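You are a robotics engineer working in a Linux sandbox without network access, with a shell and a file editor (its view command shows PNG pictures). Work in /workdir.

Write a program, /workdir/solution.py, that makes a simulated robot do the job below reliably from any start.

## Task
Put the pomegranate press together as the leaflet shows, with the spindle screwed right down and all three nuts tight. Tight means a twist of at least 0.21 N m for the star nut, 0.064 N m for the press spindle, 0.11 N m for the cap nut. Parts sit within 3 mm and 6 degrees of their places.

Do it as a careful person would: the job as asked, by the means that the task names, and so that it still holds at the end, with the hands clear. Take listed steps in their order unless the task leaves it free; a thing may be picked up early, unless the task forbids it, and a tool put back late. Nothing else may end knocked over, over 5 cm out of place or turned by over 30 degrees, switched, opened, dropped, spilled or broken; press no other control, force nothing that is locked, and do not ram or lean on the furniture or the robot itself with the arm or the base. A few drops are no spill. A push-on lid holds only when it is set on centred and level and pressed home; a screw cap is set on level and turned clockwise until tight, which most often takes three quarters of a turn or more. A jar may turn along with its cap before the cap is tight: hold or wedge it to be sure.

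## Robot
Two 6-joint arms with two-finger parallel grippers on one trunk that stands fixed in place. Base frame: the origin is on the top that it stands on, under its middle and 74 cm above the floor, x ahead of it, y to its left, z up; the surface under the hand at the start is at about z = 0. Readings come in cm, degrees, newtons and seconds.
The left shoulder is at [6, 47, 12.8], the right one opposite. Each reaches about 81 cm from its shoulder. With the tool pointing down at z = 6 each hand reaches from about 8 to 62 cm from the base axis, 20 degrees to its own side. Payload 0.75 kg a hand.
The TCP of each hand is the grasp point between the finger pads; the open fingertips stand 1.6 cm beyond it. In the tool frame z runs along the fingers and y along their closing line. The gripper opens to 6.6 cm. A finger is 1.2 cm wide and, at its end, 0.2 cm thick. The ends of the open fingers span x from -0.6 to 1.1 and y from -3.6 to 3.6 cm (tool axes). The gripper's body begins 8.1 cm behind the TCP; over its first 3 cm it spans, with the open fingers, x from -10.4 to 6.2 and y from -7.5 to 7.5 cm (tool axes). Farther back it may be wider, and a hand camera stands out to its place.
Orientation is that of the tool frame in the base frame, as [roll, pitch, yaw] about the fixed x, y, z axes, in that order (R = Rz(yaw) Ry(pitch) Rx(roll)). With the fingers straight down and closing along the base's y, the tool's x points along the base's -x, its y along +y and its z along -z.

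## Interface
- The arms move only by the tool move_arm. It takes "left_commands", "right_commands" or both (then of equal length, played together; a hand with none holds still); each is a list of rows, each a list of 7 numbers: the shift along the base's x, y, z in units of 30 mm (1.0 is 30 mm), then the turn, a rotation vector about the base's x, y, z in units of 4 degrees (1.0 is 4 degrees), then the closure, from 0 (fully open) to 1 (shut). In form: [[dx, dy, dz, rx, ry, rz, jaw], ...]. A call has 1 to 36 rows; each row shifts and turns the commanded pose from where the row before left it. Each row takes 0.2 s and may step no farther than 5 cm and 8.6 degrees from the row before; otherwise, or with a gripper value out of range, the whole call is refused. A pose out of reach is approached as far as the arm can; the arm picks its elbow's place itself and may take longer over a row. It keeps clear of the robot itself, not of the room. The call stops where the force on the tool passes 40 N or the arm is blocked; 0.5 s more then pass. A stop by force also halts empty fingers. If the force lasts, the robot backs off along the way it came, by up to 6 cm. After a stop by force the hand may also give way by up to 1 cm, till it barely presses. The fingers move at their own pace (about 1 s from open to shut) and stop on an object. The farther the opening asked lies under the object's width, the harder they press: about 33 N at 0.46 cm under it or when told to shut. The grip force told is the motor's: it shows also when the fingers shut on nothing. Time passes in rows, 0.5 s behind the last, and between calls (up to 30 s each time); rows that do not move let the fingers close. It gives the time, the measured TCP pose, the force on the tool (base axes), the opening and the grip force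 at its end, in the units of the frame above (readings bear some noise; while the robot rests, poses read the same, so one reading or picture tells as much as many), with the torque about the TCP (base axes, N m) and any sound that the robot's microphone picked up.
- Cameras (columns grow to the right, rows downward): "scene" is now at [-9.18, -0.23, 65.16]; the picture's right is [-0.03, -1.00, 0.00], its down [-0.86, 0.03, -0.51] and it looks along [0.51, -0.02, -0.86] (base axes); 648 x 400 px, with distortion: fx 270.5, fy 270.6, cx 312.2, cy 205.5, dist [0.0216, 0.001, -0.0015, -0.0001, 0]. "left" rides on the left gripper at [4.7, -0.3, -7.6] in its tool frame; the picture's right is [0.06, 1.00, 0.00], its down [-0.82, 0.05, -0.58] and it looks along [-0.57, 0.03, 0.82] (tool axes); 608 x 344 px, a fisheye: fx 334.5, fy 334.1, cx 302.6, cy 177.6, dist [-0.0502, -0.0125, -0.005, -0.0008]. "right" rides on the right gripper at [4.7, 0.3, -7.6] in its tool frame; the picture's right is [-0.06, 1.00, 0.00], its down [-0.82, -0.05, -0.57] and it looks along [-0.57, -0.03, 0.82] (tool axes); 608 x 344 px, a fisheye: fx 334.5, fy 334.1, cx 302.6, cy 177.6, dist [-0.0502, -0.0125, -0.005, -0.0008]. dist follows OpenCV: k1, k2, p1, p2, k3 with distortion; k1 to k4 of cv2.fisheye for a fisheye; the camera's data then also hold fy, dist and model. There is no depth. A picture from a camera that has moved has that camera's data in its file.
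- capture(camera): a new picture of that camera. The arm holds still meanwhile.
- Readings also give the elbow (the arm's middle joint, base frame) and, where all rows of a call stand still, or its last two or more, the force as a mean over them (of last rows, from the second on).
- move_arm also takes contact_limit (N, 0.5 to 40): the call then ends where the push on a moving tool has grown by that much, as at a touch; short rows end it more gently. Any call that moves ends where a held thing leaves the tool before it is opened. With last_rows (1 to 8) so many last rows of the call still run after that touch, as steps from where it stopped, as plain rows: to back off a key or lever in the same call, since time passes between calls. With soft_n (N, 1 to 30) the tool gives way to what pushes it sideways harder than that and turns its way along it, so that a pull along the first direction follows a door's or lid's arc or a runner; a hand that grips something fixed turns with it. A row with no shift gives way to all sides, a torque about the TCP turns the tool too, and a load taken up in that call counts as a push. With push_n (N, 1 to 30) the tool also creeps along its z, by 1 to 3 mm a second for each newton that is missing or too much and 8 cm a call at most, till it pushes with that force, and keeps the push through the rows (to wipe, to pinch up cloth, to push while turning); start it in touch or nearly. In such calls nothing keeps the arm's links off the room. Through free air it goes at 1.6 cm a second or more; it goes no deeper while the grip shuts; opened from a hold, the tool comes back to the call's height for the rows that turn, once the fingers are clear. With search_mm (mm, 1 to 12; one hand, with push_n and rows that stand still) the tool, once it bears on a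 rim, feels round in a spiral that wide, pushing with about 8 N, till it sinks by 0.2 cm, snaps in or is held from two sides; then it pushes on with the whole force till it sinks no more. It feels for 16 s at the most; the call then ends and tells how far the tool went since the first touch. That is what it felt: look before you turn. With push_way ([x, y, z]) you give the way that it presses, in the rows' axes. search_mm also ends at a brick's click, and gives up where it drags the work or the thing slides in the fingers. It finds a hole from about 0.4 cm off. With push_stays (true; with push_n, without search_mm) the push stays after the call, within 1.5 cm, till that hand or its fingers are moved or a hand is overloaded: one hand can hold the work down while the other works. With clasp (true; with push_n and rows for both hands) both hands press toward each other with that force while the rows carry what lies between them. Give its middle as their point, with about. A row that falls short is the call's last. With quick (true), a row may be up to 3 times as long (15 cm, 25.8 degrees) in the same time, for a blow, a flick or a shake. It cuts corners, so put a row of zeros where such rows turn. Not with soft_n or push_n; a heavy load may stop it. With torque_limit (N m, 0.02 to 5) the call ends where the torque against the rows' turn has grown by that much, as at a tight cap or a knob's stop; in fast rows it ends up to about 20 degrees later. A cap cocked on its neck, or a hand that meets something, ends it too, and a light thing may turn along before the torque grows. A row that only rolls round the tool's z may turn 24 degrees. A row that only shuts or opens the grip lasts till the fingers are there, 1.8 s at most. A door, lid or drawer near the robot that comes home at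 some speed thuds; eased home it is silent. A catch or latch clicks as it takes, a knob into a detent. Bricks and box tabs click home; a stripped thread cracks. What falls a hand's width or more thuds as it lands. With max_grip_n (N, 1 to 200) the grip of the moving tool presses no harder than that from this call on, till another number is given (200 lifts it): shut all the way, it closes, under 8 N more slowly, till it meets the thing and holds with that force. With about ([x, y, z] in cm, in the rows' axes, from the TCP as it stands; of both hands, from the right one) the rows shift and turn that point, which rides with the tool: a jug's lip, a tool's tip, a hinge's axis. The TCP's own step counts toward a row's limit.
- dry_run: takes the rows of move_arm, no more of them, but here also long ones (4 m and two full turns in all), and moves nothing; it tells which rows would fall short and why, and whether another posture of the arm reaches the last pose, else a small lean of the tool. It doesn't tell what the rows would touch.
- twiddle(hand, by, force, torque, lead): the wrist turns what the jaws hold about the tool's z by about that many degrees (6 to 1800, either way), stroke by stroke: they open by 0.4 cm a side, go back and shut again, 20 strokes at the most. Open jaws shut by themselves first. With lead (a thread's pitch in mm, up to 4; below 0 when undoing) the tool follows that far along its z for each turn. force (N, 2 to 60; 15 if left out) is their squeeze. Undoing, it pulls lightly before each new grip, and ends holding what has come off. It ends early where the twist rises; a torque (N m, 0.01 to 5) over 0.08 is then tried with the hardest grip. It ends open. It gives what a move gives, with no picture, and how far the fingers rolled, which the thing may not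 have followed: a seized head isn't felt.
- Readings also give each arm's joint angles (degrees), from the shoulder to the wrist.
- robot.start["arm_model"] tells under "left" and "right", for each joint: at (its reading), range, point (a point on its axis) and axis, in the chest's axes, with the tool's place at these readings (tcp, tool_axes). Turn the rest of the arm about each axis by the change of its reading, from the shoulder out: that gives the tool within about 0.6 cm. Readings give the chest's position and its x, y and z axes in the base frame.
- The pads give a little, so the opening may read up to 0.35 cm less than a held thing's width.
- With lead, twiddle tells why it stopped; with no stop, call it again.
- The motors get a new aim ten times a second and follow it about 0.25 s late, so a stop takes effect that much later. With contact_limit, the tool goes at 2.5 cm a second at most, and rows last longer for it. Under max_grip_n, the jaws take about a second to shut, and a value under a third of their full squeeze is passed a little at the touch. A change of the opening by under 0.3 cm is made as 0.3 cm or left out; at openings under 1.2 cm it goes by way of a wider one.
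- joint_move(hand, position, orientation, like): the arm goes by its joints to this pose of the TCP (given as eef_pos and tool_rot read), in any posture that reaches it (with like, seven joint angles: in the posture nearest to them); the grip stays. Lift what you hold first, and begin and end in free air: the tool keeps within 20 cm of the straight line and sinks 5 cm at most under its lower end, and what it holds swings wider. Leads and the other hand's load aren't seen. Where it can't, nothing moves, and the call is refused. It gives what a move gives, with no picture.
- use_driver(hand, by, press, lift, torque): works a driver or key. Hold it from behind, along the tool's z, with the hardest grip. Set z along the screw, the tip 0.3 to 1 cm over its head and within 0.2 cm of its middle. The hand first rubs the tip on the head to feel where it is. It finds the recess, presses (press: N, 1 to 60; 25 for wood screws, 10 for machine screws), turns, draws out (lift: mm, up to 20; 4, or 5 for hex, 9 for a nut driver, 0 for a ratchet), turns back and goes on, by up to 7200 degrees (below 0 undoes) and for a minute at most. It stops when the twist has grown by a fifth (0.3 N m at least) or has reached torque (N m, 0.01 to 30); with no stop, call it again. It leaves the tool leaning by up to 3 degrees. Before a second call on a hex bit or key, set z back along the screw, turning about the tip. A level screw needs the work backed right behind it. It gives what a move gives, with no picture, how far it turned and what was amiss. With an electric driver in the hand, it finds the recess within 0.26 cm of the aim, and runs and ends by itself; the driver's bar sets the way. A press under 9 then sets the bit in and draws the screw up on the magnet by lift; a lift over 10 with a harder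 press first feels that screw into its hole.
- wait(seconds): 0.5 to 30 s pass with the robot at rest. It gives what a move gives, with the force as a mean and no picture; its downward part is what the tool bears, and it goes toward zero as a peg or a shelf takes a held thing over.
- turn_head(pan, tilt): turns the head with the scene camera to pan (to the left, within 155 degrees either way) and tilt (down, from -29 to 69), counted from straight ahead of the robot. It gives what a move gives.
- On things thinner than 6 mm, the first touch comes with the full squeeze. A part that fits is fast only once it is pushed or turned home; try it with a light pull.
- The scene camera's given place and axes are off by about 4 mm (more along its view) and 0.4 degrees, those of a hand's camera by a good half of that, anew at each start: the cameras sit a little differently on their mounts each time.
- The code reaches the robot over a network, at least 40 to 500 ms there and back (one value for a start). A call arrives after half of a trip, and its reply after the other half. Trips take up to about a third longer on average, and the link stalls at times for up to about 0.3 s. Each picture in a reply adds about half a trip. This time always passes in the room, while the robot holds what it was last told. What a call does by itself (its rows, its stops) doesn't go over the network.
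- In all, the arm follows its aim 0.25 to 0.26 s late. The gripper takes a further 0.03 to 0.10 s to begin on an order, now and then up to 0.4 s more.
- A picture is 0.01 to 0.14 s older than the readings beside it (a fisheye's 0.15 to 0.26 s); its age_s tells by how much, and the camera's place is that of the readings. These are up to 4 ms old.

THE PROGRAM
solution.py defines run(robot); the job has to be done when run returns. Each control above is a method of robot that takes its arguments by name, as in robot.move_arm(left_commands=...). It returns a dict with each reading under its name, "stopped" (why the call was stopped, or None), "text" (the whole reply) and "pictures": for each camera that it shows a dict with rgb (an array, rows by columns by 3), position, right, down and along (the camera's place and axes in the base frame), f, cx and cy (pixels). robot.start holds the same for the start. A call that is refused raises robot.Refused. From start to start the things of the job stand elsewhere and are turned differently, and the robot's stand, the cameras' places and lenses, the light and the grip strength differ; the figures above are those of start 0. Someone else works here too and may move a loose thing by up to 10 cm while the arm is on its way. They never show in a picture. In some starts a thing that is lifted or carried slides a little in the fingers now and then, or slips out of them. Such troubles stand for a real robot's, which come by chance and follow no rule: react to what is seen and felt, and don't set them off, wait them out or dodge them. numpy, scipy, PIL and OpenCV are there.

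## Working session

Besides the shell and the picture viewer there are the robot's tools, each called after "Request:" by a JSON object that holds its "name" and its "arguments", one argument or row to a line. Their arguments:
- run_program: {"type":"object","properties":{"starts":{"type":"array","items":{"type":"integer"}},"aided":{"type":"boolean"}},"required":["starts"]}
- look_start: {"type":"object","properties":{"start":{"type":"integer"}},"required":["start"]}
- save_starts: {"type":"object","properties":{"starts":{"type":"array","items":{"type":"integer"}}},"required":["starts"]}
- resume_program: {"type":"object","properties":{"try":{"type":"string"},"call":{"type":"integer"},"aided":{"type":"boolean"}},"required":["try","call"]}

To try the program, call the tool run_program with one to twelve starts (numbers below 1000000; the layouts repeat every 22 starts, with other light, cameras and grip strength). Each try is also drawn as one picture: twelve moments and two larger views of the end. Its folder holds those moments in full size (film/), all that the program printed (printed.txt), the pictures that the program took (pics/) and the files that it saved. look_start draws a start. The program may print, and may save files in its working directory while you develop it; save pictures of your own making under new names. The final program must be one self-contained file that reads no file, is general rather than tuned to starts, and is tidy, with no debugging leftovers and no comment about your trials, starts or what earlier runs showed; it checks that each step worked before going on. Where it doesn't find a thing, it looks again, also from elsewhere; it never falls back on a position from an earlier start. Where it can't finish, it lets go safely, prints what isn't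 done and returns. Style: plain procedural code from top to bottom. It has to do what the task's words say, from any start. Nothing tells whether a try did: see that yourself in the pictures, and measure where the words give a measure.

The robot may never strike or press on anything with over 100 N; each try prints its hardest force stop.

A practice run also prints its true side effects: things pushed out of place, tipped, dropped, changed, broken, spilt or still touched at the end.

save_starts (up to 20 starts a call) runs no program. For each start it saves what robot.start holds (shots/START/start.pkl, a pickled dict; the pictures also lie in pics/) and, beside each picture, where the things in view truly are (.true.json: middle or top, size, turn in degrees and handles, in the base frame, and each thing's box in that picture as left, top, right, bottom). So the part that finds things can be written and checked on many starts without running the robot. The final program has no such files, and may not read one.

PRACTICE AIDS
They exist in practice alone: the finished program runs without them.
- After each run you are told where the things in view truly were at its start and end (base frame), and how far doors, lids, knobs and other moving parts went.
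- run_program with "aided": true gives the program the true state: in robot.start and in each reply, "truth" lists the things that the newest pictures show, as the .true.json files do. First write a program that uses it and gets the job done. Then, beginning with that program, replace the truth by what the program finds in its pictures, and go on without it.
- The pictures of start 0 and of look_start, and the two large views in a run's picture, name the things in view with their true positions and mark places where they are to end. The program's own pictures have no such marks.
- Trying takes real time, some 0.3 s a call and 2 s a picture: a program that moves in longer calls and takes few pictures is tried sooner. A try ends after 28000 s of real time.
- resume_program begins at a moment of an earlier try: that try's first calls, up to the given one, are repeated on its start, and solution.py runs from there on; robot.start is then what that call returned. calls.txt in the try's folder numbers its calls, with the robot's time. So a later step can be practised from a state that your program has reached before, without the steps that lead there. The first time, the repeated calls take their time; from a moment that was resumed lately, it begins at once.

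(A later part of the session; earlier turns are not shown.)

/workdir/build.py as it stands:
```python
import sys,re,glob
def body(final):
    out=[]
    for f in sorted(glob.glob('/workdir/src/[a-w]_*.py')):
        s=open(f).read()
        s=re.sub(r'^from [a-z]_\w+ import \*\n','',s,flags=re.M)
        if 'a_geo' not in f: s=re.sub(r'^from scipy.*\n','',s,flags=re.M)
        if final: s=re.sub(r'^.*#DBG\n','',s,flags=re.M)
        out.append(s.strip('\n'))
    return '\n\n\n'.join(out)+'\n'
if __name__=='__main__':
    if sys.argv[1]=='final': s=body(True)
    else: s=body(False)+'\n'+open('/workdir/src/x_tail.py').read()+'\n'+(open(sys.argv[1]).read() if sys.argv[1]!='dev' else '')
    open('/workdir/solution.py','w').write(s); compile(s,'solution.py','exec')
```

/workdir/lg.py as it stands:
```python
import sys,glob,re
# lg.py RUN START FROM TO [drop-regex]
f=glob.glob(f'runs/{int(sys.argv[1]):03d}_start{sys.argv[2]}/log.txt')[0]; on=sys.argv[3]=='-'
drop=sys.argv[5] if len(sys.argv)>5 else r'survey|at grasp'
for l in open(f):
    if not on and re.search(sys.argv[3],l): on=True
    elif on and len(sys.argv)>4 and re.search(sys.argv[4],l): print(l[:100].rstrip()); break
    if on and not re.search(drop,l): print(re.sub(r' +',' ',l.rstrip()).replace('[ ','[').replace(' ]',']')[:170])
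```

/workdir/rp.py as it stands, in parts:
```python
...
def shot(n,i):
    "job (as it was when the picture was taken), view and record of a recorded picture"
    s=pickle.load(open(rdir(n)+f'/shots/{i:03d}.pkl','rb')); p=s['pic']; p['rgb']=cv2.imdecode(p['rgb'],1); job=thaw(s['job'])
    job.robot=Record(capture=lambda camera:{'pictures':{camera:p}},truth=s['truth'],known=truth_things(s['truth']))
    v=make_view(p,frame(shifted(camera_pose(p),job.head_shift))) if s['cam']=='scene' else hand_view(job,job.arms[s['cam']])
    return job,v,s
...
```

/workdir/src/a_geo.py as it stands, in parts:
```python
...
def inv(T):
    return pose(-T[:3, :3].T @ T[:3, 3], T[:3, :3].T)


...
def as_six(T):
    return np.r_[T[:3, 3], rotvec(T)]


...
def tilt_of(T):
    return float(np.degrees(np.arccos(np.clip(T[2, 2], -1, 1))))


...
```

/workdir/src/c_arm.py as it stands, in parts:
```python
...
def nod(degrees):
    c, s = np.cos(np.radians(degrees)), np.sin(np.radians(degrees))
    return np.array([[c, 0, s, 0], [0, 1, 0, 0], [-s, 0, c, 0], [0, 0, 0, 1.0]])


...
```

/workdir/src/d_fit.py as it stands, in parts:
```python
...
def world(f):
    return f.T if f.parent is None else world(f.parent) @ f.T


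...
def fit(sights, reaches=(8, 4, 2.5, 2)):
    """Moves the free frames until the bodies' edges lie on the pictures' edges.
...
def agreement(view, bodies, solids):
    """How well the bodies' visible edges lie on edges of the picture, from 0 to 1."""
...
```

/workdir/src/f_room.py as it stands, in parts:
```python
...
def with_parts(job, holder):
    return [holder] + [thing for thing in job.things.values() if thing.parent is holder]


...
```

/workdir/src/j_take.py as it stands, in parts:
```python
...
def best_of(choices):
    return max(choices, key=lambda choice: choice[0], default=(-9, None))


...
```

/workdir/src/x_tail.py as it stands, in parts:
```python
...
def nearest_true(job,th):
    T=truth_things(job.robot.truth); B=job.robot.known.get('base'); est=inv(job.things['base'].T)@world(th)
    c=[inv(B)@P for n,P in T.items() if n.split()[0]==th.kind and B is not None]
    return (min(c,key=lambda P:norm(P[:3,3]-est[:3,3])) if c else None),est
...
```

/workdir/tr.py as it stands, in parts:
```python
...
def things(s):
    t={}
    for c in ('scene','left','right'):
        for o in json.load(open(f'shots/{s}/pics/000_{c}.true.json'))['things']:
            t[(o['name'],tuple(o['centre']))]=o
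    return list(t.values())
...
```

```bash
cd /workdir; cat > q21.py <<'E'
import glob,re
R=[]
for f in sorted(glob.glob('runs/033_start*/log.txt')):
    L=open(f).read().split('\n')
    for i,l in enumerate(L):
        if l.startswith('TRIAL star'):
            pre=[x for x in L[i-6:i-2] if 'held' in x][-1].split()[1]
            t=L[i-1].split('|')[0]; m=float(t.split()[1]); tt=int(l.split()[-1]) if l.split()[-1]!='None' else -1
            R.append((m/float(pre),f[14:17],l.split()[4],pre,t,L[i-2].strip(),l[l.index(' z '):l.index('miss')],l[l.index('true'):]))
R.sort()
for r in R[:12]+[r for r in R[12:] if not r[-1].endswith(' 0')]: print(round(r[0],2),*r[1:])
import numpy as np
G=[r for r in R if r[-1].endswith('-0.5] 0')]
print(np.percentile([r[0] for r in G],[0,5,25,50]),np.percentile([float(r[4].split('[')[1].split()[0]) for r in G],[0,5,50,95,100]),np.percentile([float(r[4].split()[-1]) for r in G],[50,95,100]))
E
python q21.py; for s in 167 169; do python lg.py 32 $s '== washer 2' 'xxx' | head -32 | cut -c1-170; done
```

```text
0.31 178 42 0.48    threaded 0.15 [-0.45 -0.45] 2.0  held 0.15 31 [-0.    0.   -0.   -0.   -0.    1.48]  z [-0.4, -0.42]  true [-0.07, -0.03, -0.5] 0
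0.53 195 82 0.49    threaded 0.26 [-0.39 -0.39] 17.0  held 0.26 26 [  0.06   0.     0.1   -0.45 -14.98   3.24]  z [-0.5]  true [-0.02, 0.04, -0.5] 0
0.64 197 47 0.44    threaded 0.28 [-0.44 -0.44] 1.2  held 0.28 26 [-0.05 -0.   -0.03 -0.05 -0.15  4.28]  z [-0.19, -0.36]  true [-0.08, -0.1, -0.5] 0
0.67 180 51 0.48    threaded 0.32 [-0.62 -0.62] 1.1  held 0.32 26 [-0.    0.   -0.17 -0.02 -0.01 -9.31]  z [-0.46, -0.47]  true [-0.08, -0.06, -0.5] 0
0.7 189 44 0.5    threaded 0.35 [-0.09 -0.09] 0.5  held 0.35 26 [ 0.03  0.01  0.03  0.02  0.03 -1.87]  z [-0.08]  true [-0.2, -0.11, -0.09] 7
0.72 189 57 0.4    threaded 0.29 [-0.56 -0.56] 17.1  held 0.29 26 [ 0.06 -0.    0.05 -0.04 15.03 -0.25]  z [-0.12, -0.67]  true [0.0, 0.53, -0.43] 22
0.76 176 91 0.42    threaded 0.32 [-0.54 -0.54] 2.3  held 0.32 26 [-0.07 -0.01 -0.23  0.02 -0.04  3.51]  z [-0.21, -0.31]  true [-0.01, -0.06, -0.5] 0
0.77 189 54 0.39    threaded 0.3 [-0.33 -0.33] 0.3  held 0.3 27 [-0.21  0.03  0.06  0.5  -0.93  7.24]  z [-0.37, -0.37]  true [-0.04, -0.02, -0.5] 0
0.8 176 39 0.44    threaded 0.35 [-0.19 -0.19] 1.4  held 0.35 26 [ 0.01  0.   -0.05 -0.03  0.04 -0.83]  z [0.01, -0.12]  true [-0.08, 0.07, -0.09] 8
0.8 177 41 0.4    threaded 0.32 [-0.39 -0.39] 2.1  held 0.32 26 [-0.04  0.01 -0.04  0.01  0.04 -1.23]  z [-0.13, -0.35]  true [-0.04, -0.04, -0.4] 4
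0.83 178 51 0.48    threaded 0.4 [-0.45 -0.45] 2.3  held 0.4 26 [-0.05  0.01 -0.04 -0.07 -0.05 -0.1 ]  z [-0.37]  true [0.01, 0.02, -0.5] 0
0.83 181 89 0.48    threaded 0.4 [-0.35 -0.35] 1.5  held 0.4 26 [ 0.    0.   -0.03  0.05 -0.05  1.31]  z [-0.33]  true [0.04, -0.02, -0.5] 0
0.87 195 75 0.4    threaded 0.35 [-0.18 -0.18] 2.7  held 0.35 2 [ 0.   -0.    0.14  0.01 -0.06  0.31]  z [-0.03, -0.31]  true [-0.22, 0.3, -0.28] 13
0.89 177 80 0.47    threaded 0.42 [-0.08 -0.08] 0.9  held 0.42 2 [ 0.   -0.   -0.01 -0.03  0.06 -0.  ]  z [-0.01, -0.09]  true [0.12, 0.02, -0.1] 2
0.93 177 83 0.46    threaded 0.43 [-0.03 -0.03] 0.8  held 0.43 2 [ 0.   -0.   -0.   -0.02  0.06  0.  ]  z [0.02]  true [0.19, -0.19, 0.0] 2
0.98 197 44 0.41    threaded 0.4 [-0.26 -0.26] 22.0  held 0.4 31 [-0.04 -0.    0.17 -0.69 20.97  0.04]  z [-0.51]  true [-0.46, 0.16, -0.43] 22
[0.3125     0.81089744 0.91304348 0.95555556] [-0.63  -0.56  -0.445 -0.33  -0.28 ] [ 1.6  2.5 17. ]
== washer 2 call 602 shot 128 t=1581.5
 grasp 2.97
 look 0.47 0.88 [-0.15 0.19 0.08] -19
 look 0.47 0.92 [-0.11 0.01 0.06] 0
 look 0.46 0.89 [0.04 -0.05 -0.02] 0
 gap 3.0 17.7
 held 0.54 14 [0.01 0.02 -0.05 -0.03 0.09 -7.41]
 line up 0.42 [0.19 0.02 0.95 11.62 -179.47 -0.06]
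 held 0.53 14 [0. 0. -0. -0.04 0.01 -0.12]
 est-true (mid) [0.02 -0.04 0.05] tilt 0.4 1.0 yaw
 down 0.6 0.13 0.98 [-0.2 0.07] [-1.8, -3.9, 2.4]
 !! 628 move_arm None ['heard: thud, thud, thud, thud']
 !! 629 move_arm None ['heard: thud']
 seated 0.09@-0.72 0.06@0.66 0.05@0.99 [-0.01 0.08] | true [21.44 -3.81 0.] tilt 0 yaw 52 base [35.5 -9.9 -67.]
 seated 0.08@-0.93 0.08@0.88 0.07@0.98 [-0.06 0.01] | true [21.44 -3.81 0.] tilt 0 yaw 52 base [35.5 -9.9 -67.]
 seated 0.17@0.49 0.17@0.59 0.13@0.74 [-0.05 0.1] | true [21.44 -3.81 0.] tilt 0 yaw 52 base [35.5 -9.9 -67.]
 seated 0.08@0.38 0.08@0.51 0.07@1.32 [0.01 0.05] | true [21.44 -3.81 0.] tilt 0 yaw 52 base [35.5 -9.9 -67.]
Trouble: the star 1 is not on its seat.
 ? call 636 shot 137 t 1665.0 est [32.33 -3.65 18.19] [([44.2, 104.1, -72.4], 90), ([40.4, -31.1, 0.0], 0)]
 sweep ['star 1'] {}
 sweep ['star 1'] {}
 sweep ['star 1'] {}
 sweep ['star 1'] {}
 sweep ['star 1'] {}
 sweep ['star 1'] {}
 sweep ['star 1'] {}
 sweep ['star 1'] {}
 sweep ['star 1'] {}
 sweep ['star 1'] {}
 sweep ['star 1'] {}
 sweep ['star 1'] {}
 sweep ['star 1'] {}
== washer 2 call 550 shot 122 t=1311.3
 grasp 2.96
 look 0.47 0.94 [-0.41 0.34 0.01] -3
 look 0.46 0.93 [0.01 0. -0.01] 0
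 look 0.36 0.81 [0.02 0. 0.01] 0
 gap 3.0 18.5
 held 0.54 14 [0. -0. 0.01 0.1 0.06 0.04]
 line up 0.39 [0.2 -0. 0.89 0.07 179.54 -0.15]
 held 0.49 14 [0. 0. -0. 0.06 0.05 0.02]
 est-true (mid) [-0.03 0.19 0.13] tilt 0.1 0.0 yaw
 down 0.6 0.13 1.43 [-0.05 -0.07] [-3.9, -5.7, 4.3]
 down 0.6 0.22 0.9 [-0.3 0.2] [5.0, 4.0, 10.1]
 seated 0.51@0.83 0.51@0.83 0.41@0.84 [0.06 0.01] | true [-6.89 -0.04 18.5] tilt 0 yaw 30 base [29.5 -9.9 -100.]
 seated 0.45@0.81 0.45@0.82 0.36@0.83 [-0.03 0.01] | true [-6.89 -0.04 18.5] tilt 0 yaw 30 base [29.5 -9.9 -100.]
 seated 0.49@0.80 0.49@0.80 0.39@0.80 [-0.03 0.02] | true [-6.89 -0.04 18.5] tilt 0 yaw 30 base [29.5 -9.9 -100.]
 stroke 149 2.73 0.04 [5.1, 8.1, 7.7] 7.1
 stroke 149 2.77 0.04 [3.2, 5.7, 5.0] 7.0
 stroke 149 2.77 0.04 [0.5, -0.7, -0.6] 6.9
 stroke 150 2.81 0.08 [0.2, -0.3, 0.2] 7.8
 stroke 149 2.96 0.09 [3.7, 6.5, 1.9] 5.7
 stroke 149 2.96 0.06 [2.9, 3.7, -0.4] 6.6
 stroke 149 2.96 0.05 [4.1, 8.5, 9.1] 6.6
 stroke -101 2.96 -0.12 [3.4, 3.3, 3.7] 6.5
 seated 0.42@0.06 0.42@0.07 0.33@0.08 [-0.03 -0.02] | true [-6.89 -0.04 17.7] tilt 0 yaw 36 base [29.5 -9.9 -100.]
 seated 0.47@0.04 0.47@0.05 0.20@0.26 [-0.02 -0.03] | true [-6.89 -0.04 17.7] tilt 0 yaw 36 base [29.5 -9.9 -100.]
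 tighten 0.32 [0.15 0.2 0.2 0.15 0.19 0.21 0.26 0.28 0.26 0.31 0.3 0.3 0.32 0.33] 2.89 [3.2, 5.1, -0.8] 32.7
 seated 0.41@0.13 0.40@0.14 0.17@0.49 [-0.02 0.02] | true [-6.87 -0.14 17.7] tilt 0 yaw 4 base [29.5 -9.9 -100.]
== star 1 call 667 shot 133 t=1562.0
 grasp 2.96
 look 0.5 0.92 [-0.72 0.46 -0.02] -6
 look 0.52 0.94 [-0.02 -0.01 -0.] 0
 look 0.49 0.9 [0.01 0. -0.] 0
```

```bash
cd /workdir; python lg.py 32 163 '== washer 2' 'xxx' | head -40 | cut -c1-190; for s in 165 166 168 170 171 172 175; do python lg.py 32 $s '== grip' '== cap' | grep -E "down|est-true|seated" | head -5| cut -c1-150; done
```

```text
== washer 2 call 401 shot 96 t=912.3
 grasp 2.96
 look 0.47 0.87 [0.2 0.45 0.07] -18
 look 0.49 0.93 [0.03 -0.03 0.03] 0
 look 0.44 0.9 [-0.01 -0. -0.03] 0
 gap 3.0 17.2
 held 0.47 14 [0. -0. -0.03 -0.01 0.07 0.23]
 line up 0.46 [0.2 -0. 0.93 0.36 179.9 0.02]
 held 0.43 14 [-0. 0. 0. 0. 0.06 0.15]
 est-true (mid) [-0.13 0.13 -0.06] tilt 0.2 0.0 yaw
 down 0.6 0.13 0.69 [-0.08 -0.05] [2.0, 1.4, 5.7]
 seated 0.46@0.71 0.46@0.72 0.37@0.73 [-0.13 0.06] | true [-6.82 -0.12 18.5] tilt 0 yaw -75 base [36.2 -13.9 -98.]
 seated 0.47@0.76 0.47@0.77 0.37@0.78 [-0.1 0.04] | true [-6.82 -0.12 18.5] tilt 0 yaw -75 base [36.2 -13.9 -98.]
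 seated 0.47@0.75 0.47@0.76 0.37@0.76 [-0.09 0.03] | true [-6.82 -0.12 18.5] tilt 0 yaw -75 base [36.2 -13.9 -98.]
 stroke 149 2.7 0.0 [1.0, 1.2, 0.0] 5.2
 stroke 149 2.74 0.02 [2.7, 3.1, 0.3] 6.1
 stroke 149 2.74 0.04 [4.6, 8.5, 4.3] 5.7
Trouble: the fingers did not close on the star 1.
 ? call 452 shot 104 t 1026.2 est [35.41 -6.42 18.26] [([38.0, -28.5, 0.0], 0), ([37.0, -7.1, 18.5], 0)]
 seated 0.00@0.00 0.00@0.60 0.00@1.20 [0. 0.] | true [-6.84 -0.08 18.2] tilt 0 yaw 6 base [38.4 -12.4 -115.]
 seated 0.45@0.51 0.46@0.54 0.36@0.58 [0.02 -0.06] | true [-6.84 -0.08 18.2] tilt 0 yaw 6 base [38.4 -12.4 -115.]
Trouble: no free way to a pose.
 ? call 460 shot 107 t 1055.5 est [39.59 -5.49 18.06] [([38.0, -28.5, 0.0], 0), ([41.2, -6.2, 18.2], 0)]
 seated 0.00@0.00 0.00@0.60 0.00@1.20 [0. 0.] | true [-6.84 -0.08 18.2] tilt 0 yaw 6 base [38.4 -12.4 -115.]
 seated 0.47@0.51 0.47@0.54 0.38@0.57 [0.04 -0.05] | true [-6.84 -0.08 18.2] tilt 0 yaw 6 base [38.4 -12.4 -115.]
Trouble: no free way to a pose.
 ? call 467 shot 110 t 1078.6 est [39.59 -5.46 18.05] [([38.0, -28.5, 0.0], 0), ([41.2, -6.2, 18.2], 0)]
 seated 0.00@0.00 0.00@0.60 0.00@1.20 [0. 0.] | true [-6.84 -0.08 18.2] tilt 0 yaw 6 base [38.4 -12.4 -115.]
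 seated 0.46@0.40 0.46@0.44 0.37@0.47 [-0.03 -0.04] | true [-6.84 -0.08 18.2] tilt 0 yaw 6 base [38.4 -12.4 -115.]
Trouble: no free way to a pose.
 ? call 474 shot 113 t 1101.7 est [39.52 -5.48 17.73] [([38.0, -28.5, 0.0], 0), ([41.2, -6.2, 18.2], 0)]
 seated 0.00@0.00 0.00@0.60 0.00@1.20 [0. 0.] | true [-6.84 -0.08 18.2] tilt 0 yaw 6 base [38.4 -12.4 -115.]
 seated 0.47@0.52 0.47@0.55 0.38@0.58 [0.04 -0.01] | true [-6.84 -0.08 18.2] tilt 0 yaw 6 base [38.4 -12.4 -115.]
Trouble: no free way to a pose.
 ? call 481 shot 116 t 1123.4 est [39.56 -5.43 18.07] [([38.0, -28.5, 0.0], 0), ([41.2, -6.2, 18.2], 0)]
 seated 0.00@0.00 0.00@0.60 0.00@1.20 [0. 0.] | true [-6.84 -0.08 18.2] tilt 0 yaw 6 base [38.4 -12.4 -115.]
 seated 0.46@0.49 0.47@0.53 0.37@0.56 [0.03 0.] | true [-6.84 -0.08 18.2] tilt 0 yaw 6 base [38.4 -12.4 -115.]
Trouble: no free way to a pose.
 ? call 488 shot 119 t 1146.3 est [39.55 -5.42 18.02] [([38.0, -28.5, 0.0], 0), ([41.2, -6.2, 18.2], 0)]
 seated 0.00@0.00 0.00@0.60 0.00@1.20 [0. 0.] | true [-6.84 -0.08 18.2] tilt 0 yaw 6 base [38.4 -12.4 -115.]
 down 0.35 0.13 0.71 [-0.02 -0.02] [-4.3, -4.9, 1.4]
 seated 0.34@0.62 0.34@0.66 0.28@0.70 [-0. 0.02]
 seated 0.31@0.61 0.31@0.66 0.25@0.72 [-0.01 0.04]
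 seated 0.31@0.64 0.31@0.66 0.25@0.72 [0.01 0.03]
 seated 0.37@0.05 0.37@0.09 0.29@0.12 [-0.03 0.04]
 est-true (mid) [0.07 -0.14 0.14] tilt 0.1 0.0 yaw
 down 0.35 0.13 0.7 [0.13 0.06] [-3.2, -3.8, 3.6]
 seated 0.34@0.67 0.34@0.74 0.27@0.79 [-0.01 -0.] | true [-0.12 0.1 21.6] tilt 0 yaw 74 base [36. -9.2 -61.]
 seated 0.35@0.59 0.35@0.63 0.28@0.66 [0.02 0.02] | true [-0.12 0.1 21.6] tilt 0 yaw 74 base [36. -9.2 -61.]
 seated 0.31@0.62 0.31@0.65 0.25@0.67 [-0.02 0.04] | true [-0.12 0.1 21.6] tilt 0 yaw 74 base [36. -9.2 -61.]
 est-true (mid) [-0.02 -0.06 0.05] tilt 0.0 1.0 yaw
 down 0.35 0.13 0.68 [0.06 0.04] [-5.2, -4.2, 0.8]
 seated 0.29@0.63 0.29@0.67 0.23@0.73 [0.05 -0.01] | true [0. 0.01 21.6] tilt 0 yaw -69 base [32.7 -16.9 -95.]
 seated 0.28@0.60 0.28@0.64 0.23@0.68 [-0.03 0.01] | true [0. 0.01 21.6] tilt 0 yaw -69 base [32.7 -16.9 -95.]
 seated 0.28@0.64 0.29@0.65 0.16@1.00 [0.01 0.02] | true [0. 0.01 21.6] tilt 0 yaw -69 base [32.7 -16.9 -95.]
 est-true (mid) [-0.12 -0.12 0.05] tilt 0.2 1.0 yaw
 down 0.35 0.13 0.93 [-0.05 -0.] [-4.8, -5.1, 1.6]
 down 0.35 0.22 0.92 [-0.09 -0.06] [4.1, 3.5, 17.9]
 down 0.35 0.33 0.64 [-0.01 0.21] [-5.2, -7.5, 2.2]
 seated 0.36@0.71 0.36@0.74 0.29@0.78 [0.09 -0.02] | true [0.08 0.07 21.6] tilt 0 yaw 113 base [33.8 -10.5 -77.]
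 est-true (mid) [-0.07 -0. 0.05] tilt 0.2 0.0 yaw
 down 0.35 0.13 1.0 [-0.02 -0.05] [-0.4, 2.4, 15.0]
 down 0.35 0.22 0.63 [0.24 0.05] [-4.3, -3.1, 11.0]
 seated 0.34@0.62 0.35@0.71 0.27@0.80 [-0.02 -0.04] | true [0.06 -0. 21.6] tilt 0 yaw 57 base [35.4 -15. -89.]
 seated 0.33@0.62 0.33@0.66 0.27@0.71 [-0.01 0.02] | true [0.06 -0. 21.6] tilt 0 yaw 57 base [35.4 -15. -89.]
 est-true (mid) [0.05 -0.01 0.05] tilt 0.1 0.0 yaw
 down 0.35 0.13 0.67 [-0.11 -0.12] [-1.0, -1.0, 2.9]
 seated 0.36@0.62 0.36@0.66 0.29@0.71 [0.03 0.04] | true [-0.07 0.02 21.6] tilt 0 yaw 105 base [32.5 -9.9 -76.]
 seated 0.35@0.66 0.35@0.69 0.28@0.72 [0. 0.05] | true [-0.07 0.02 21.6] tilt 0 yaw 105 base [32.5 -9.9 -76.]
 seated 0.31@0.64 0.31@0.67 0.24@0.72 [0.02 0.08] | true [-0.07 0.02 21.6] tilt 0 yaw 105 base [32.5 -9.9 -76.]
 down 0.35 0.13 0.92 [-0.05 0.11] [-2.2, -3.1, 9.5]
 down 0.35 0.22 0.92 [-0.08 0.07] [-1.1, -2.3, 9.0]
 down 0.35 0.33 0.52 [0.19 -0.11] [-5.0, -2.7, 3.4]
 seated 0.40@0.69 0.41@0.71 0.32@0.74 [0.07 -0.03]
 seated 0.39@0.62 0.39@0.66 0.31@0.69 [0.07 -0.03]
```

```bash
cd /workdir; cat src/f_room.py; cat src/l_move.py
```

```text
from c_arm import *
from d_fit import *
from e_parts import *
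# ---------------------------------------------------------------- keeping clear of things

ROBOT_POSTS = [(0, 0, 6.5, 4), (-2, 0, 5, 70), (6, 47, 11.3, 15), (6, -47, 11.3, 15), (6, 47, 8, 18), (6, -47, 8, 18),
               (-8, 47, 10, 8), (-8, -47, 10, 8)]
CRUISE = 8.0


def lattice(x, y, z, step):
    axes = [np.linspace(a, b, int(np.ceil(abs(b - a) / step)) + 1) for a, b in (x, y, z)]
    return np.stack(np.meshgrid(*axes), -1).reshape(-1, 3)


def balls(points, radius):
    """Rows of x, y, z, the reach sideways and the reach downward."""
    return np.c_[points, np.full((len(points), 2), radius)]


HAND_BODY = np.vstack([balls(lattice((-2, 2), (-6.5, 6.5), (-10.5, -9.1), 1.7), 1.1),
                       balls(lattice((-9, -3), (-1, 1), (-14, -10.9), 2.0), 1.5),
                       balls(lattice((3.6, 5.4), (-0.5, 0.5), (-9, -7.4), 1.0), 1.1),
                       balls(lattice((0, 0), (0, 0), (-21, -13), 2.7), 4.0)])
FINGER = balls(np.vstack([lattice((0.02 - 0.36 * back, 0.95 + 0.2 * back), (0.12, 0.12 + 0.43 * min(back, 7)),
                                  (1.55 - back, 1.55 - back), 0.5 + 0.15 * back)
                          for back in (0, 0.6, 1.3, 2.1, 3, 4, 5.2, 6.5, 8)]), 0.15)


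def hand_balls(gap):
    finger = FINGER + (0, gap / 2, 0, 0, 0)
    return np.vstack([HAND_BODY, finger, finger * (1, -1, 1, 1, 1)])


def link_balls(side, q):
    upper, fore, _ = arm_links(side, q)
    return balls(np.r_[apply(upper, np.outer([12, 18, 24, 30.6], UP)), apply(fore, np.outer([6, 12, 18, 24, 30], UP))], 3.6)


def posts_of(thing):
    """Upright cylinders (x, y, radius, top) that enclose the thing."""
    T = world(thing)
    if tilt_of(T) < 20:
        return [(*apply(T, (x, y, top))[:2], radius, T[2, 3] + top) for x, y, radius, top in thing.shape.posts]
    return [(x, y, max(r0, r1), z + max(r0, r1)) for _, _, r0, z0, r1, z1 in thing.shape.skins if z1 > z0
            for x, y, z in apply(T, np.outer(np.linspace(z0 + 0.3, z1 - 0.3, int(z1 - z0) + 2), UP))]


def with_parts(job, holder):
    return [holder] + [thing for thing in job.things.values() if thing.parent is holder]


def in_hand(arm):
    return inv(arm.hand.T) @ world(arm.load)


def load_balls(arm):
    shape, held = arm.load.shape, in_hand(arm)
    if tilt_of(world(arm.load)) > 20:
        return balls(apply(held, shape.corners), 0.3)
    return np.array([(*apply(held, (x, y, 0)), radius, 0.1) for x, y, radius, _ in shape.posts])


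def surroundings(job, arm, ignore=(), gap=None, load=True):
    """What the arm has to keep clear of, and the hand with whatever it carries."""
    carried = [other.load for other in job.arms.values()]
    posts = ROBOT_POSTS + [post for thing in job.things.values() if thing.seen
                           and not any(thing is other for other in [*ignore, *carried]) for post in posts_of(thing)]
    other = job.arms["left" if arm.side == "right" else "right"]
    hand = hand_balls(arm.gap if gap is None else gap)
    if load and arm.load is not None:
        hand = np.r_[hand, load_balls(arm)]
    return Record(posts=np.array(posts + job.clutter), leaflet=job.things["leaflet"], wall=job.wall, hand=hand, side=arm.side,
                  other=np.r_[link_balls(other.side, other.q), balls(apply(hand_pose(other), np.outer([-2, -9, -16], UP)), 8)])


def clearance(room, T, floor=-9.0):
    """The least distance between the arm, with its tool at T, and its surroundings or a floor at this height."""
    q = inverse(room.side, T)
    if q is None:
        return -9.0
    moving = np.r_[np.c_[apply(T, room.hand[:, :3]), room.hand[:, 3:]], link_balls(room.side, q)[4:]]
    x, y, z, radius, drop = moving.T
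    low = z - drop
    posts = room.posts[room.posts[:, 3] > low.min() - 6]
    posts = posts[norm(posts[:, :2] - T[:2, 3]) - posts[:, 2] < norm(moving[:, :2] - T[:2, 3]).max() + 8]
    gaps = np.maximum(np.hypot(x[:, None] - posts[:, 0], y[:, None] - posts[:, 1]) - posts[:, 2] - radius[:, None],
                      low[:, None] - posts[:, 3])
    deep, aside, _ = apply(inv(room.leaflet.T), moving[:, :3]).T
    leaflet = np.max([0.5 * z - 0.866 * deep, np.abs(aside) - LEAFLET[1], z - LEAFLET[2]], axis=0) - radius
    coarse = moving[radius > 1]
    arms = norm(coarse[:, None, :3] - room.other[:, :3]) - coarse[:, 3:4] - room.other[:, 3] - 2
    return float(min(gaps.min(initial=10.0), leaflet.min(), (room.wall - x - radius).min(), low.min() - floor,
                     low[drop > 1].min() - 0.5, arms.min()))


def joint_path(a, b):
    steps = max(np.abs(b - a) / (3, 3, 3, 6, 5, 6.5))
    return list(np.linspace(a, b, int(np.ceil(steps)) + 1)[1:])


def line_path(arm, start, goal, step=1.0):
    """Motor angles along a straight line of the tool, or None where the arm can't follow it."""
    turn = rotvec(goal @ inv(start))
    count = max(1, int(np.ceil(max(norm(goal[:3, 3] - start[:3, 3]) / step, norm(turn) / 4))))
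    path = [motor_angles(arm, pose(start[:3, 3] + (goal - start)[:3, 3] * t, rot(turn * t) @ start[:3, :3]))
            for t in np.arange(1, count + 1) / count]
    if any(q is None for q in path) or not within_limits(path[-1]) or np.abs(np.diff(path, axis=0)).max(initial=0) > 40:
        return None
    return path


def is_free(arm, room, path, margin):
    order = sorted(range(len(path)), key=lambda k: k % 4)
    return all(clearance(room, true_pose(arm, path[k]), CRUISE - margin) > margin for k in order)


def ways_out(arm, room, T, margin):
    """Short paths from T up into free air, each a list of motor angles that begins at T."""
    first = motor_angles(arm, T)
    inward = unit((SHOULDER[arm.side] - T[:3, 3]) * (1, 1, 0))
    ways = [[first]] if is_free(arm, room, [first], margin) else []
    usual = [(0, direction) for direction in (UP, -T[:3, 2], unit(UP + 0.5 * inward), unit(UP + 1.5 * inward))]
    for lift, direction in usual + [(lift, unit((*xy, 1.2))) for lift in (3, 9) for xy in circle(1, 6)]:
        if lift and len(ways) > 2:
            break
        way, least, kept = [first], clearance(room, T), -6
        for distance in np.arange(1.5, 27, 1.5):
            step = shifted(T, UP * min(distance, lift) + direction * max(distance - lift, 0))
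            q = motor_angles(arm, step)
            room_left = clearance(room, step) if within_limits(q, -1.5) else -9
            if room_left < min(margin, least - 0.15):
                break
            way, least = way + [q], max(least, room_left)
            if distance >= kept + 6 and is_free(arm, room, [q], margin):
                ways.append(way)
                kept = distance
    return sorted(ways, key=len)


def plan(arm, room, goal, margin=1.8):
    """Motor angles that take the tool to the goal without touching anything, or None."""
    if not within_limits(motor_angles(arm, goal)):
        return None
    outs, ins = ways_out(arm, room, hand_pose(arm), margin), ways_out(arm, room, goal, margin)
    pairs = sorted(((a, b) for a in outs for b in ins), key=lambda pair: len(pair[0]) + len(pair[1]))
    for out, back in pairs[:30] + pairs[30::3]:
        middle = joint_path(out[-1], back[-1])
        if is_free(arm, room, middle, margin):
            return out[1:] + middle + back[-2::-1]
    for out, back in pairs[::-7][:8]:
        for shoulder, elbow, pitch in ((-15, 85, 105), (-30, 90, 100), (0, 70, 90)):
            high = [np.array([q[0], shoulder, elbow, 0, pitch, q[5]]) for q in (out[-1], back[-1])]
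            middle = joint_path(out[-1], high[0]) + joint_path(*high) + joint_path(high[1], back[-1])
            if is_free(arm, room, middle, margin):
                return out[1:] + middle + back[-2::-1]
    return None
from k_put import *
# ---------------------------------------------------------------- moving things on the table


def free_places(job, things, places, margin):
    """Those of the places (moves of the things) that keep this far from all else, with the room that is left."""
    others = [other for other in job.things.values() if other.seen and not any(other is thing for thing in things)
              and not any(other is arm.load for arm in job.arms.values())]
    posts = np.array(ROBOT_POSTS + job.clutter + [post for other in others for post in posts_of(other)])
    own = np.array([post for thing in things for post in posts_of(thing)])
    found = []
    for move in places:
        xy = apply(move, own[:, :3] * (1, 1, 0))[:, :2]
        gap = (norm(xy[:, None] - posts[:, :2]) - posts[:, 2] - own[:, 2:3]).min()
        gap = min(gap, (xy[:, 1] - own[:, 2]).min() - job.edge)
        if gap > margin:
            found.append((gap, move))
    return found


def table_places(job, thing, arms):
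    """Free places on the table for the part, those that suit these arms best first."""
    rest = LOOKS[thing.kind].rest if thing.lying else np.eye(4)
    model = frame(rest, shape=thing.shape)
    turns = range(0, 360, 30) if thing.lying or is_keyed(thing) else (0,)
    moves = [flat(x, y, 0, turn) for x in np.arange(10, 46, 1.5) for y in np.arange(-48, 19, 1.5) for turn in turns]
    strain = lambda T: max(abs(norm((T[:3, 3] - SHOULDER[arm.side])[:2]) - 36) - 3 * (arm.side == "left") for arm in arms)
    thing.seen = False
    places = free_places(job, [model], [move for move in moves if strain(move) < 30], 1.0)
    thing.seen = True
    places = [move @ rest for gap, move in sorted(places, key=lambda place: strain(place[1]) - 2.5 * min(place[0], 4))]
    return places[:12] + places[12:300:7]


def put_choice(job, arm, thing, grasp, place):
    """The best way to stand the part at a place with this grasp: (ease, the part's pose)."""
    room = surroundings(job, arm, [thing], thing.spec.opening, load=False)
    poses = [place @ spin(turn) for turn in range(0, 360, 360 if is_keyed(thing) else 15 if thing.lying else 30)]
    return best_of([(ease(arm, room, [raised(T @ grasp, h) for h in (0, 3, 7)]), T) for T in poses])


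def choose_handover(job, giver, thing, spec):
    """A pose for the giver to take the part, and a place on the table from which the right arm can put it on."""
    taker = job.arms["right"]
    leans = (90, -90, 70, -70, 110, -110, 130, -130, 50, -50) if thing.lying else (0, 10, 20, -10, 30, -20, 40, -30)
    picks = [(*best_of(pick_choices(job, giver, thing, spec, grasp_pose(spec, grip, lean), thing.T)), rank)
             for rank, lean in enumerate(leans) for grip in spec.grips]
    picks = sorted([(score * 0.9 ** rank, T) for score, T, rank in picks if score > 0], key=lambda pick: -pick[0])[:12]
    choices = []
    for place in table_places(job, thing, [giver, taker]) if picks else []:
        ways = [(min(score, put), T, there) for score, T in picks
                for put, there in [put_choice(job, giver, thing, inv(thing.T) @ T, place)]]
        score, T, there = best_of(ways)
        if score > 0:
            choices.append((min(score, choose_grasp(job, taker, thing, there)[0]), (spec, T, there)))
            if choices[-1][0] > 2.2 - 0.05 * len(choices):
                break
    return best_of(choices)


def set_down(job, arm, place):
    """Stands the held part on the table at this pose and lets go of it."""
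    thing = arm.load
    travel(job, arm, raised(place @ inv(in_hand(arm)), 4))
    measure_held(job, arm, hand_view(job, arm), True)
    goal = place @ inv(in_hand(arm))
    settle(job, arm, raised(goal, 1.2), tolerance=0.3)
    slide(job, arm, raised(goal, -0.35), 0.3, free=False)
    relax(job, arm)
    thing.T, thing.parent, arm.load = shifted(place, (world(thing) - place)[:3, 3] * (1, 1, 0)), None, None
    set_gap(job, arm, thing.spec.opening)
    rise(job, arm, 3)


def base_strain(T):
    """By how much a base at T is too far off for the right arm to screw its parts on."""
    away = norm(apply(T, [(RODS[0], 0, 0), (RODS[1], 0, 0), (0, 0, 0)])[:, :2] - SHOULDER["right"][:2])
    return (away - (51.5, 51.5, 48.5)).max()


def towed(T, rod, pull):
    """The pose of a base at T once it is drawn by a rod. It swings round behind that rod like a trailer."""
    for step in [pull / 6] * 6:
        hitch = apply(T, (rod, 0, 0))
        lever = hitch - apply(T, (0, -2.5, 0))
        turn = np.degrees(np.cross(lever, step)[2] / (lever @ lever + 56))
        T = pose(hitch + step) @ spin(turn) @ pose(-hitch) @ T
    return T


def choose_drag(job, arm):
    """A rod, a pose for the tool on it, and a pull that brings the base within easy reach."""
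    base, drags = job.things["base"], []
    for rod, pull in itertools.product(RODS, lattice((-10, 4), (-10, 4), (0, 0), 1)):
        goal = towed(base.T, rod, pull)
        if base_strain(goal) < -0.7:
            for gap, move in free_places(job, with_parts(job, base), [goal @ inv(base.T)], 0.3):
                drags.append((norm((goal - base.T)[:3, 3]) + abs(yaw_of(move)) / 6 - min(gap, 2.5), rod, pull, move))
    room, far = surroundings(job, arm, gap=2.6), surroundings(job, arm, with_parts(job, base), 2.6)
    for _, rod, pull, move in sorted(drags, key=lambda drag: drag[0])[:25]:
        choices = []
        for (z, lean), azimuth in itertools.product(((9.5, 35), (9.5, -35), (11, 20), (13, 0)), range(0, 360, 15)):
            T = base.T @ grasp_pose(PARTS["tube"], (rod, 0, z, azimuth), lean)
            score = ease(arm, room, [raised(T, h) for h in (0, 4, 22 - z)])
            if score > 0 and ease(arm, far, [shifted(T, pull)]) > 0 and clearance(room, inv(move) @ shifted(T, pull)) > 0.3:
                choices.append((score + abs(T[:3, 1] @ unit(pull)) - 0.2 * z, T))
        if choices:
            return rod, best_of(choices)[1], pull
    raise Trouble("the base can't be brought within reach")


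def draw_base_near(job, arm):
    """Slides the base by one of its rods where it stands too far off."""
    base = job.things["base"]
    for _ in range(3):
        if base_strain(base.T) < 0:
            return
        rod, T, pull = choose_drag(job, arm)
        grasp = inv(base.T) @ T
        set_gap(job, arm, 2.6)
        travel(job, arm, raised(T, 22 - T[2, 3]))
        measure_base(job, arm, hand_view(job, arm), 0.7)
        T = base.T @ grasp
        slide(job, arm, T, 0.6)
        settle(job, arm, T, tolerance=0.15)
        set_gap(job, arm, 0)
        slide(job, arm, shifted(T, pull + 0.5 * unit(pull)), 0.2)
        relax(job, arm)
        print('  dragged', rod, pull, as_six(base.T)[[0, 1, 5]], end=' ')  #DBG
        base.T = towed(base.T, rod, (hand_pose(arm) - T)[:3, 3] * (1, 1, 0))
        set_gap(job, arm, 2.6)
        rise(job, arm, 22 - T[2, 3])
        print(as_six(base.T)[[0, 1, 5]], end=' ')  #DBG
        match = follow_base(job, hand_view(job, arm), 2.5, range(-20, 21, 4))
        print(round(match, 2), as_six(base.T)[[0, 1, 5]], base_strain(base.T))  #DBG
        if match < 0.25:
            raise Trouble("the base is not where it was drawn")
```

```bash
cd /workdir; cat > q22.py <<'E'
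from rp import *
import sys,io,contextlib
from multiprocessing import Pool
def one(a):
    run,i=a
    job,v,s=shot(run,i); arm=job.arms['right']; th=arm.load; hold=th.parent; start=hold.T
    P,est=nearest_true(job,th)
    if P is None: return
    Pw=job.things['base'].T@P; ax=inv(world(hold))[:3,:3]@Pw[:3,2]; own=inv(world(hold))[:3,:3]@world(th)[:3,2]
    out=[]
    for sw in range(-72,73,8):
        hold.prior=hold.T=start@nod(sw); hold.sigma=np.array((.08,.04,.1,.5,2,0)); fit([(v,[th],[])],(3,2,2))
        out.append((agreement(v,[th],with_parts(job,th.holder)),sw,hold.T))
    m,sw,hold.T=best_of(out); e=tilt_of(world(th))
    return f"{run[1]} {i} true {tilt_of(P):3.0f} est {e:3.0f} nod {as_six(inv(start)@hold.T)[4]:4.0f} | "+' '.join(f'{100*o[0]:2.0f}' for o in out)
if __name__=='__main__':
    for l in Pool(2).map(one,eval(sys.argv[1])): print(l)
E
python q22.py '[((33,178),i) for i in (103,104,106,107,108,110,112,116,120,132)]+[((33,189),i) for i in (99,100,102,103,104,125)]+[((33,176),i) for i in (130,131,134,135)]+[((33,197),i) for i in (121,122,124,125)]+[((33,195),i) for i in (88,89,104,110,125)]+[((33,187),i) for i in (88,89,107)]+[((32,173),i) for i in range(108,116)]'
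```

```text
178 103 true   0 est   0 nod   -0 | 13 13 29 32 33 32 27 33 34 41 29 22 20 14 16 14 13  6  9
178 104 true  57 est  39 nod  -39 | 15  9  8 10 24 23 21 20 16 21 23 22 20 22 15 12 13 21  9
178 106 true  57 est   1 nod    1 | 15  6 41 31 32 30 23 23 36 41 36 38 28 18 17 14 12  7 13
178 107 true  57 est  40 nod  -40 | 11  7 14 33 34 32 26 28 30 32 27 27 17 18 20 18 10 10  9
178 108 true  39 est  38 nod  -40 | 14 18 26 48 55 54 54 52 43 34 30 12 10 14 19 12 14 10  6
178 110 true  41 est  17 nod  -16 | 13  7  4  7  8 40 38 42 35 34 29 17 11 14 11 12 10  8  7
178 112 true  37 est  29 nod  -32 | 17 17  8 10 51 51 49 48 41 32 29 28 14 15 18 17 13  6  6
178 116 true  38 est  37 nod  -39 | 17 17 23  9 52 51 51 48 40 31 29 13 15 14 18 16 16  3  8
178 120 true  37 est  21 nod  -24 | 17  8  9 10  9 47 52 50 41 35 31 30 14 13 15 17 14 11  6
178 132 true  32 est  30 nod  -32 | 18 17 20 28 52 54 52 50 42 32 30 14 10 14 21 19 13  9  5
189 99 true   1 est   8 nod   -8 | 12  5  6  6  8 10 12 27 28 26 21 21 12 10  7  8  7  9  9
189 100 true  25 est   2 nod    0 | 12  9  9 10 10  9 14 16 15 22 20 12 21 14 16 17  9  6  5
189 102 true  21 est  19 nod    6 |  7  6 17 15 18 20 24 23 21 33 36 34 23 17 16 13 10 12 14
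189 103 true   8 est   2 nod    2 |  9  6 10 12 15 18 20 19 21 29 29 18 18 12 12 12  9  8 15
189 104 true   8 est   1 nod    1 |  5  6 11 11 19 20 21 19 20 30 28 17 16 14 11 12  8 11 13
189 125 true   9 est   8 nod   -8 |  6  6  7 12 14 17 22 26 30 25 21 16 14 10 11  5  5  5  7
176 130 true   0 est   0 nod    0 | 18 18 18 16 13 14 15 19 23 29 24 20 15 13 15 14 10 12  9
176 131 true   7 est   8 nod    8 | 29 30 25 21 18 17 18 21 20 28 36 22 17 18 14 10  9  7  3
176 134 true   7 est   7 nod    7 | 22 23 21 15 14 14 15 18 25 28 30 22 18 17 15 10  8  9  5
176 135 true   7 est   8 nod    7 | 22 22 22 15 18 16 16 21 20 23 35 24 18 17 11 13 14 10 10
197 121 true   2 est  32 nod  -32 | 13 11  9 32 34 36 29 28 26 34 24 23 15 14 17 14 10  8 10
197 122 true   5 est   2 nod   -1 | 15 12 13 28 36 36 28 32 33 37 27 26 15 14 13 12  8 10  8
197 124 true   4 est  32 nod  -32 | 14  7  8 33 34 36 28 26 26 30 24 14 11 11 17 13 12 15 14
197 125 true  90 est  14 nod   15 | 16 17 22 18 20 22 17 12 12 12 19 25 18 16 22 14 20 13 14
195 88 true   1 est   0 nod   -0 | 25 30 31 35 29 31 33 37 40 44 33 22 24 18 19 17 12  7 11
195 89 true   1 est   1 nod   -0 | 24 28 31 34 30 28 29 31 36 43 35 25 22 15 17 16 11 16 18
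195 104 true   4 est   3 nod    0 | 27 26 34 40 33 28 27 29 32 40 34 26 16 17 20 19 15  5 12
195 110 true   5 est   3 nod    0 | 27 25 24 32 22 16 23 28 26 35 32 25 16 17 20 17 19  9 14
195 125 true   1 est   1 nod   -0 | 23 25 26 28 27 22 20 22 31 35 30 18 18 16 13 11  9 14  9
187 88 true   2 est   1 nod   -1 | 15 12  5 24 27 27 26 26 36 38 29 16 13 15 18 15 11  6 12
187 89 true   2 est   1 nod   -1 | 11 14 10  7 26 26 23 24 37 39 30 21 19 17 21 24 18 11 11
187 107 true   3 est   0 nod   -1 |  9  8  7  5 22 21 19 20 29 29 26 19 14 13 17 20 15  5  6
173 108 true   0 est   0 nod   -0 | 15 25 28 21 21 23 25 23 36 44 33 25 17 17 19 16 10 13 12
173 109 true  22 est  19 nod  -17 | 18 19 27 32 15 15 44 46 37 34 30 29 13 18 17 18 15 10  3
173 110 true  19 est  17 nod  -17 | 22 14 23 35 18 18 55 55 44 37 35 35 18 19 23 15 12  5  9
173 111 true  19 est  39 nod  -24 | 10 16 13 17 34 41 48 44 42 43 35 30 22 15 19 12 16  7 10
173 112 true   6 est   1 nod   -1 | 15 18 19 26 34 42 50 53 55 55 45 35 31 19 20 18 22 17  9
173 113 true   8 est   3 nod   -1 | 16 15 13 14 27 38 49 48 52 53 44 27 23 10 13 16 20 14 12
173 114 true   6 est   0 nod   -1 | 17 16 16 21 32 42 51 52 54 55 45 33 27 16 18 16 12 11  7
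173 115 true   6 est   1 nod   -1 | 16 19 20 24 35 43 51 53 55 56 48 34 23 17 18 15 20 19 13
```

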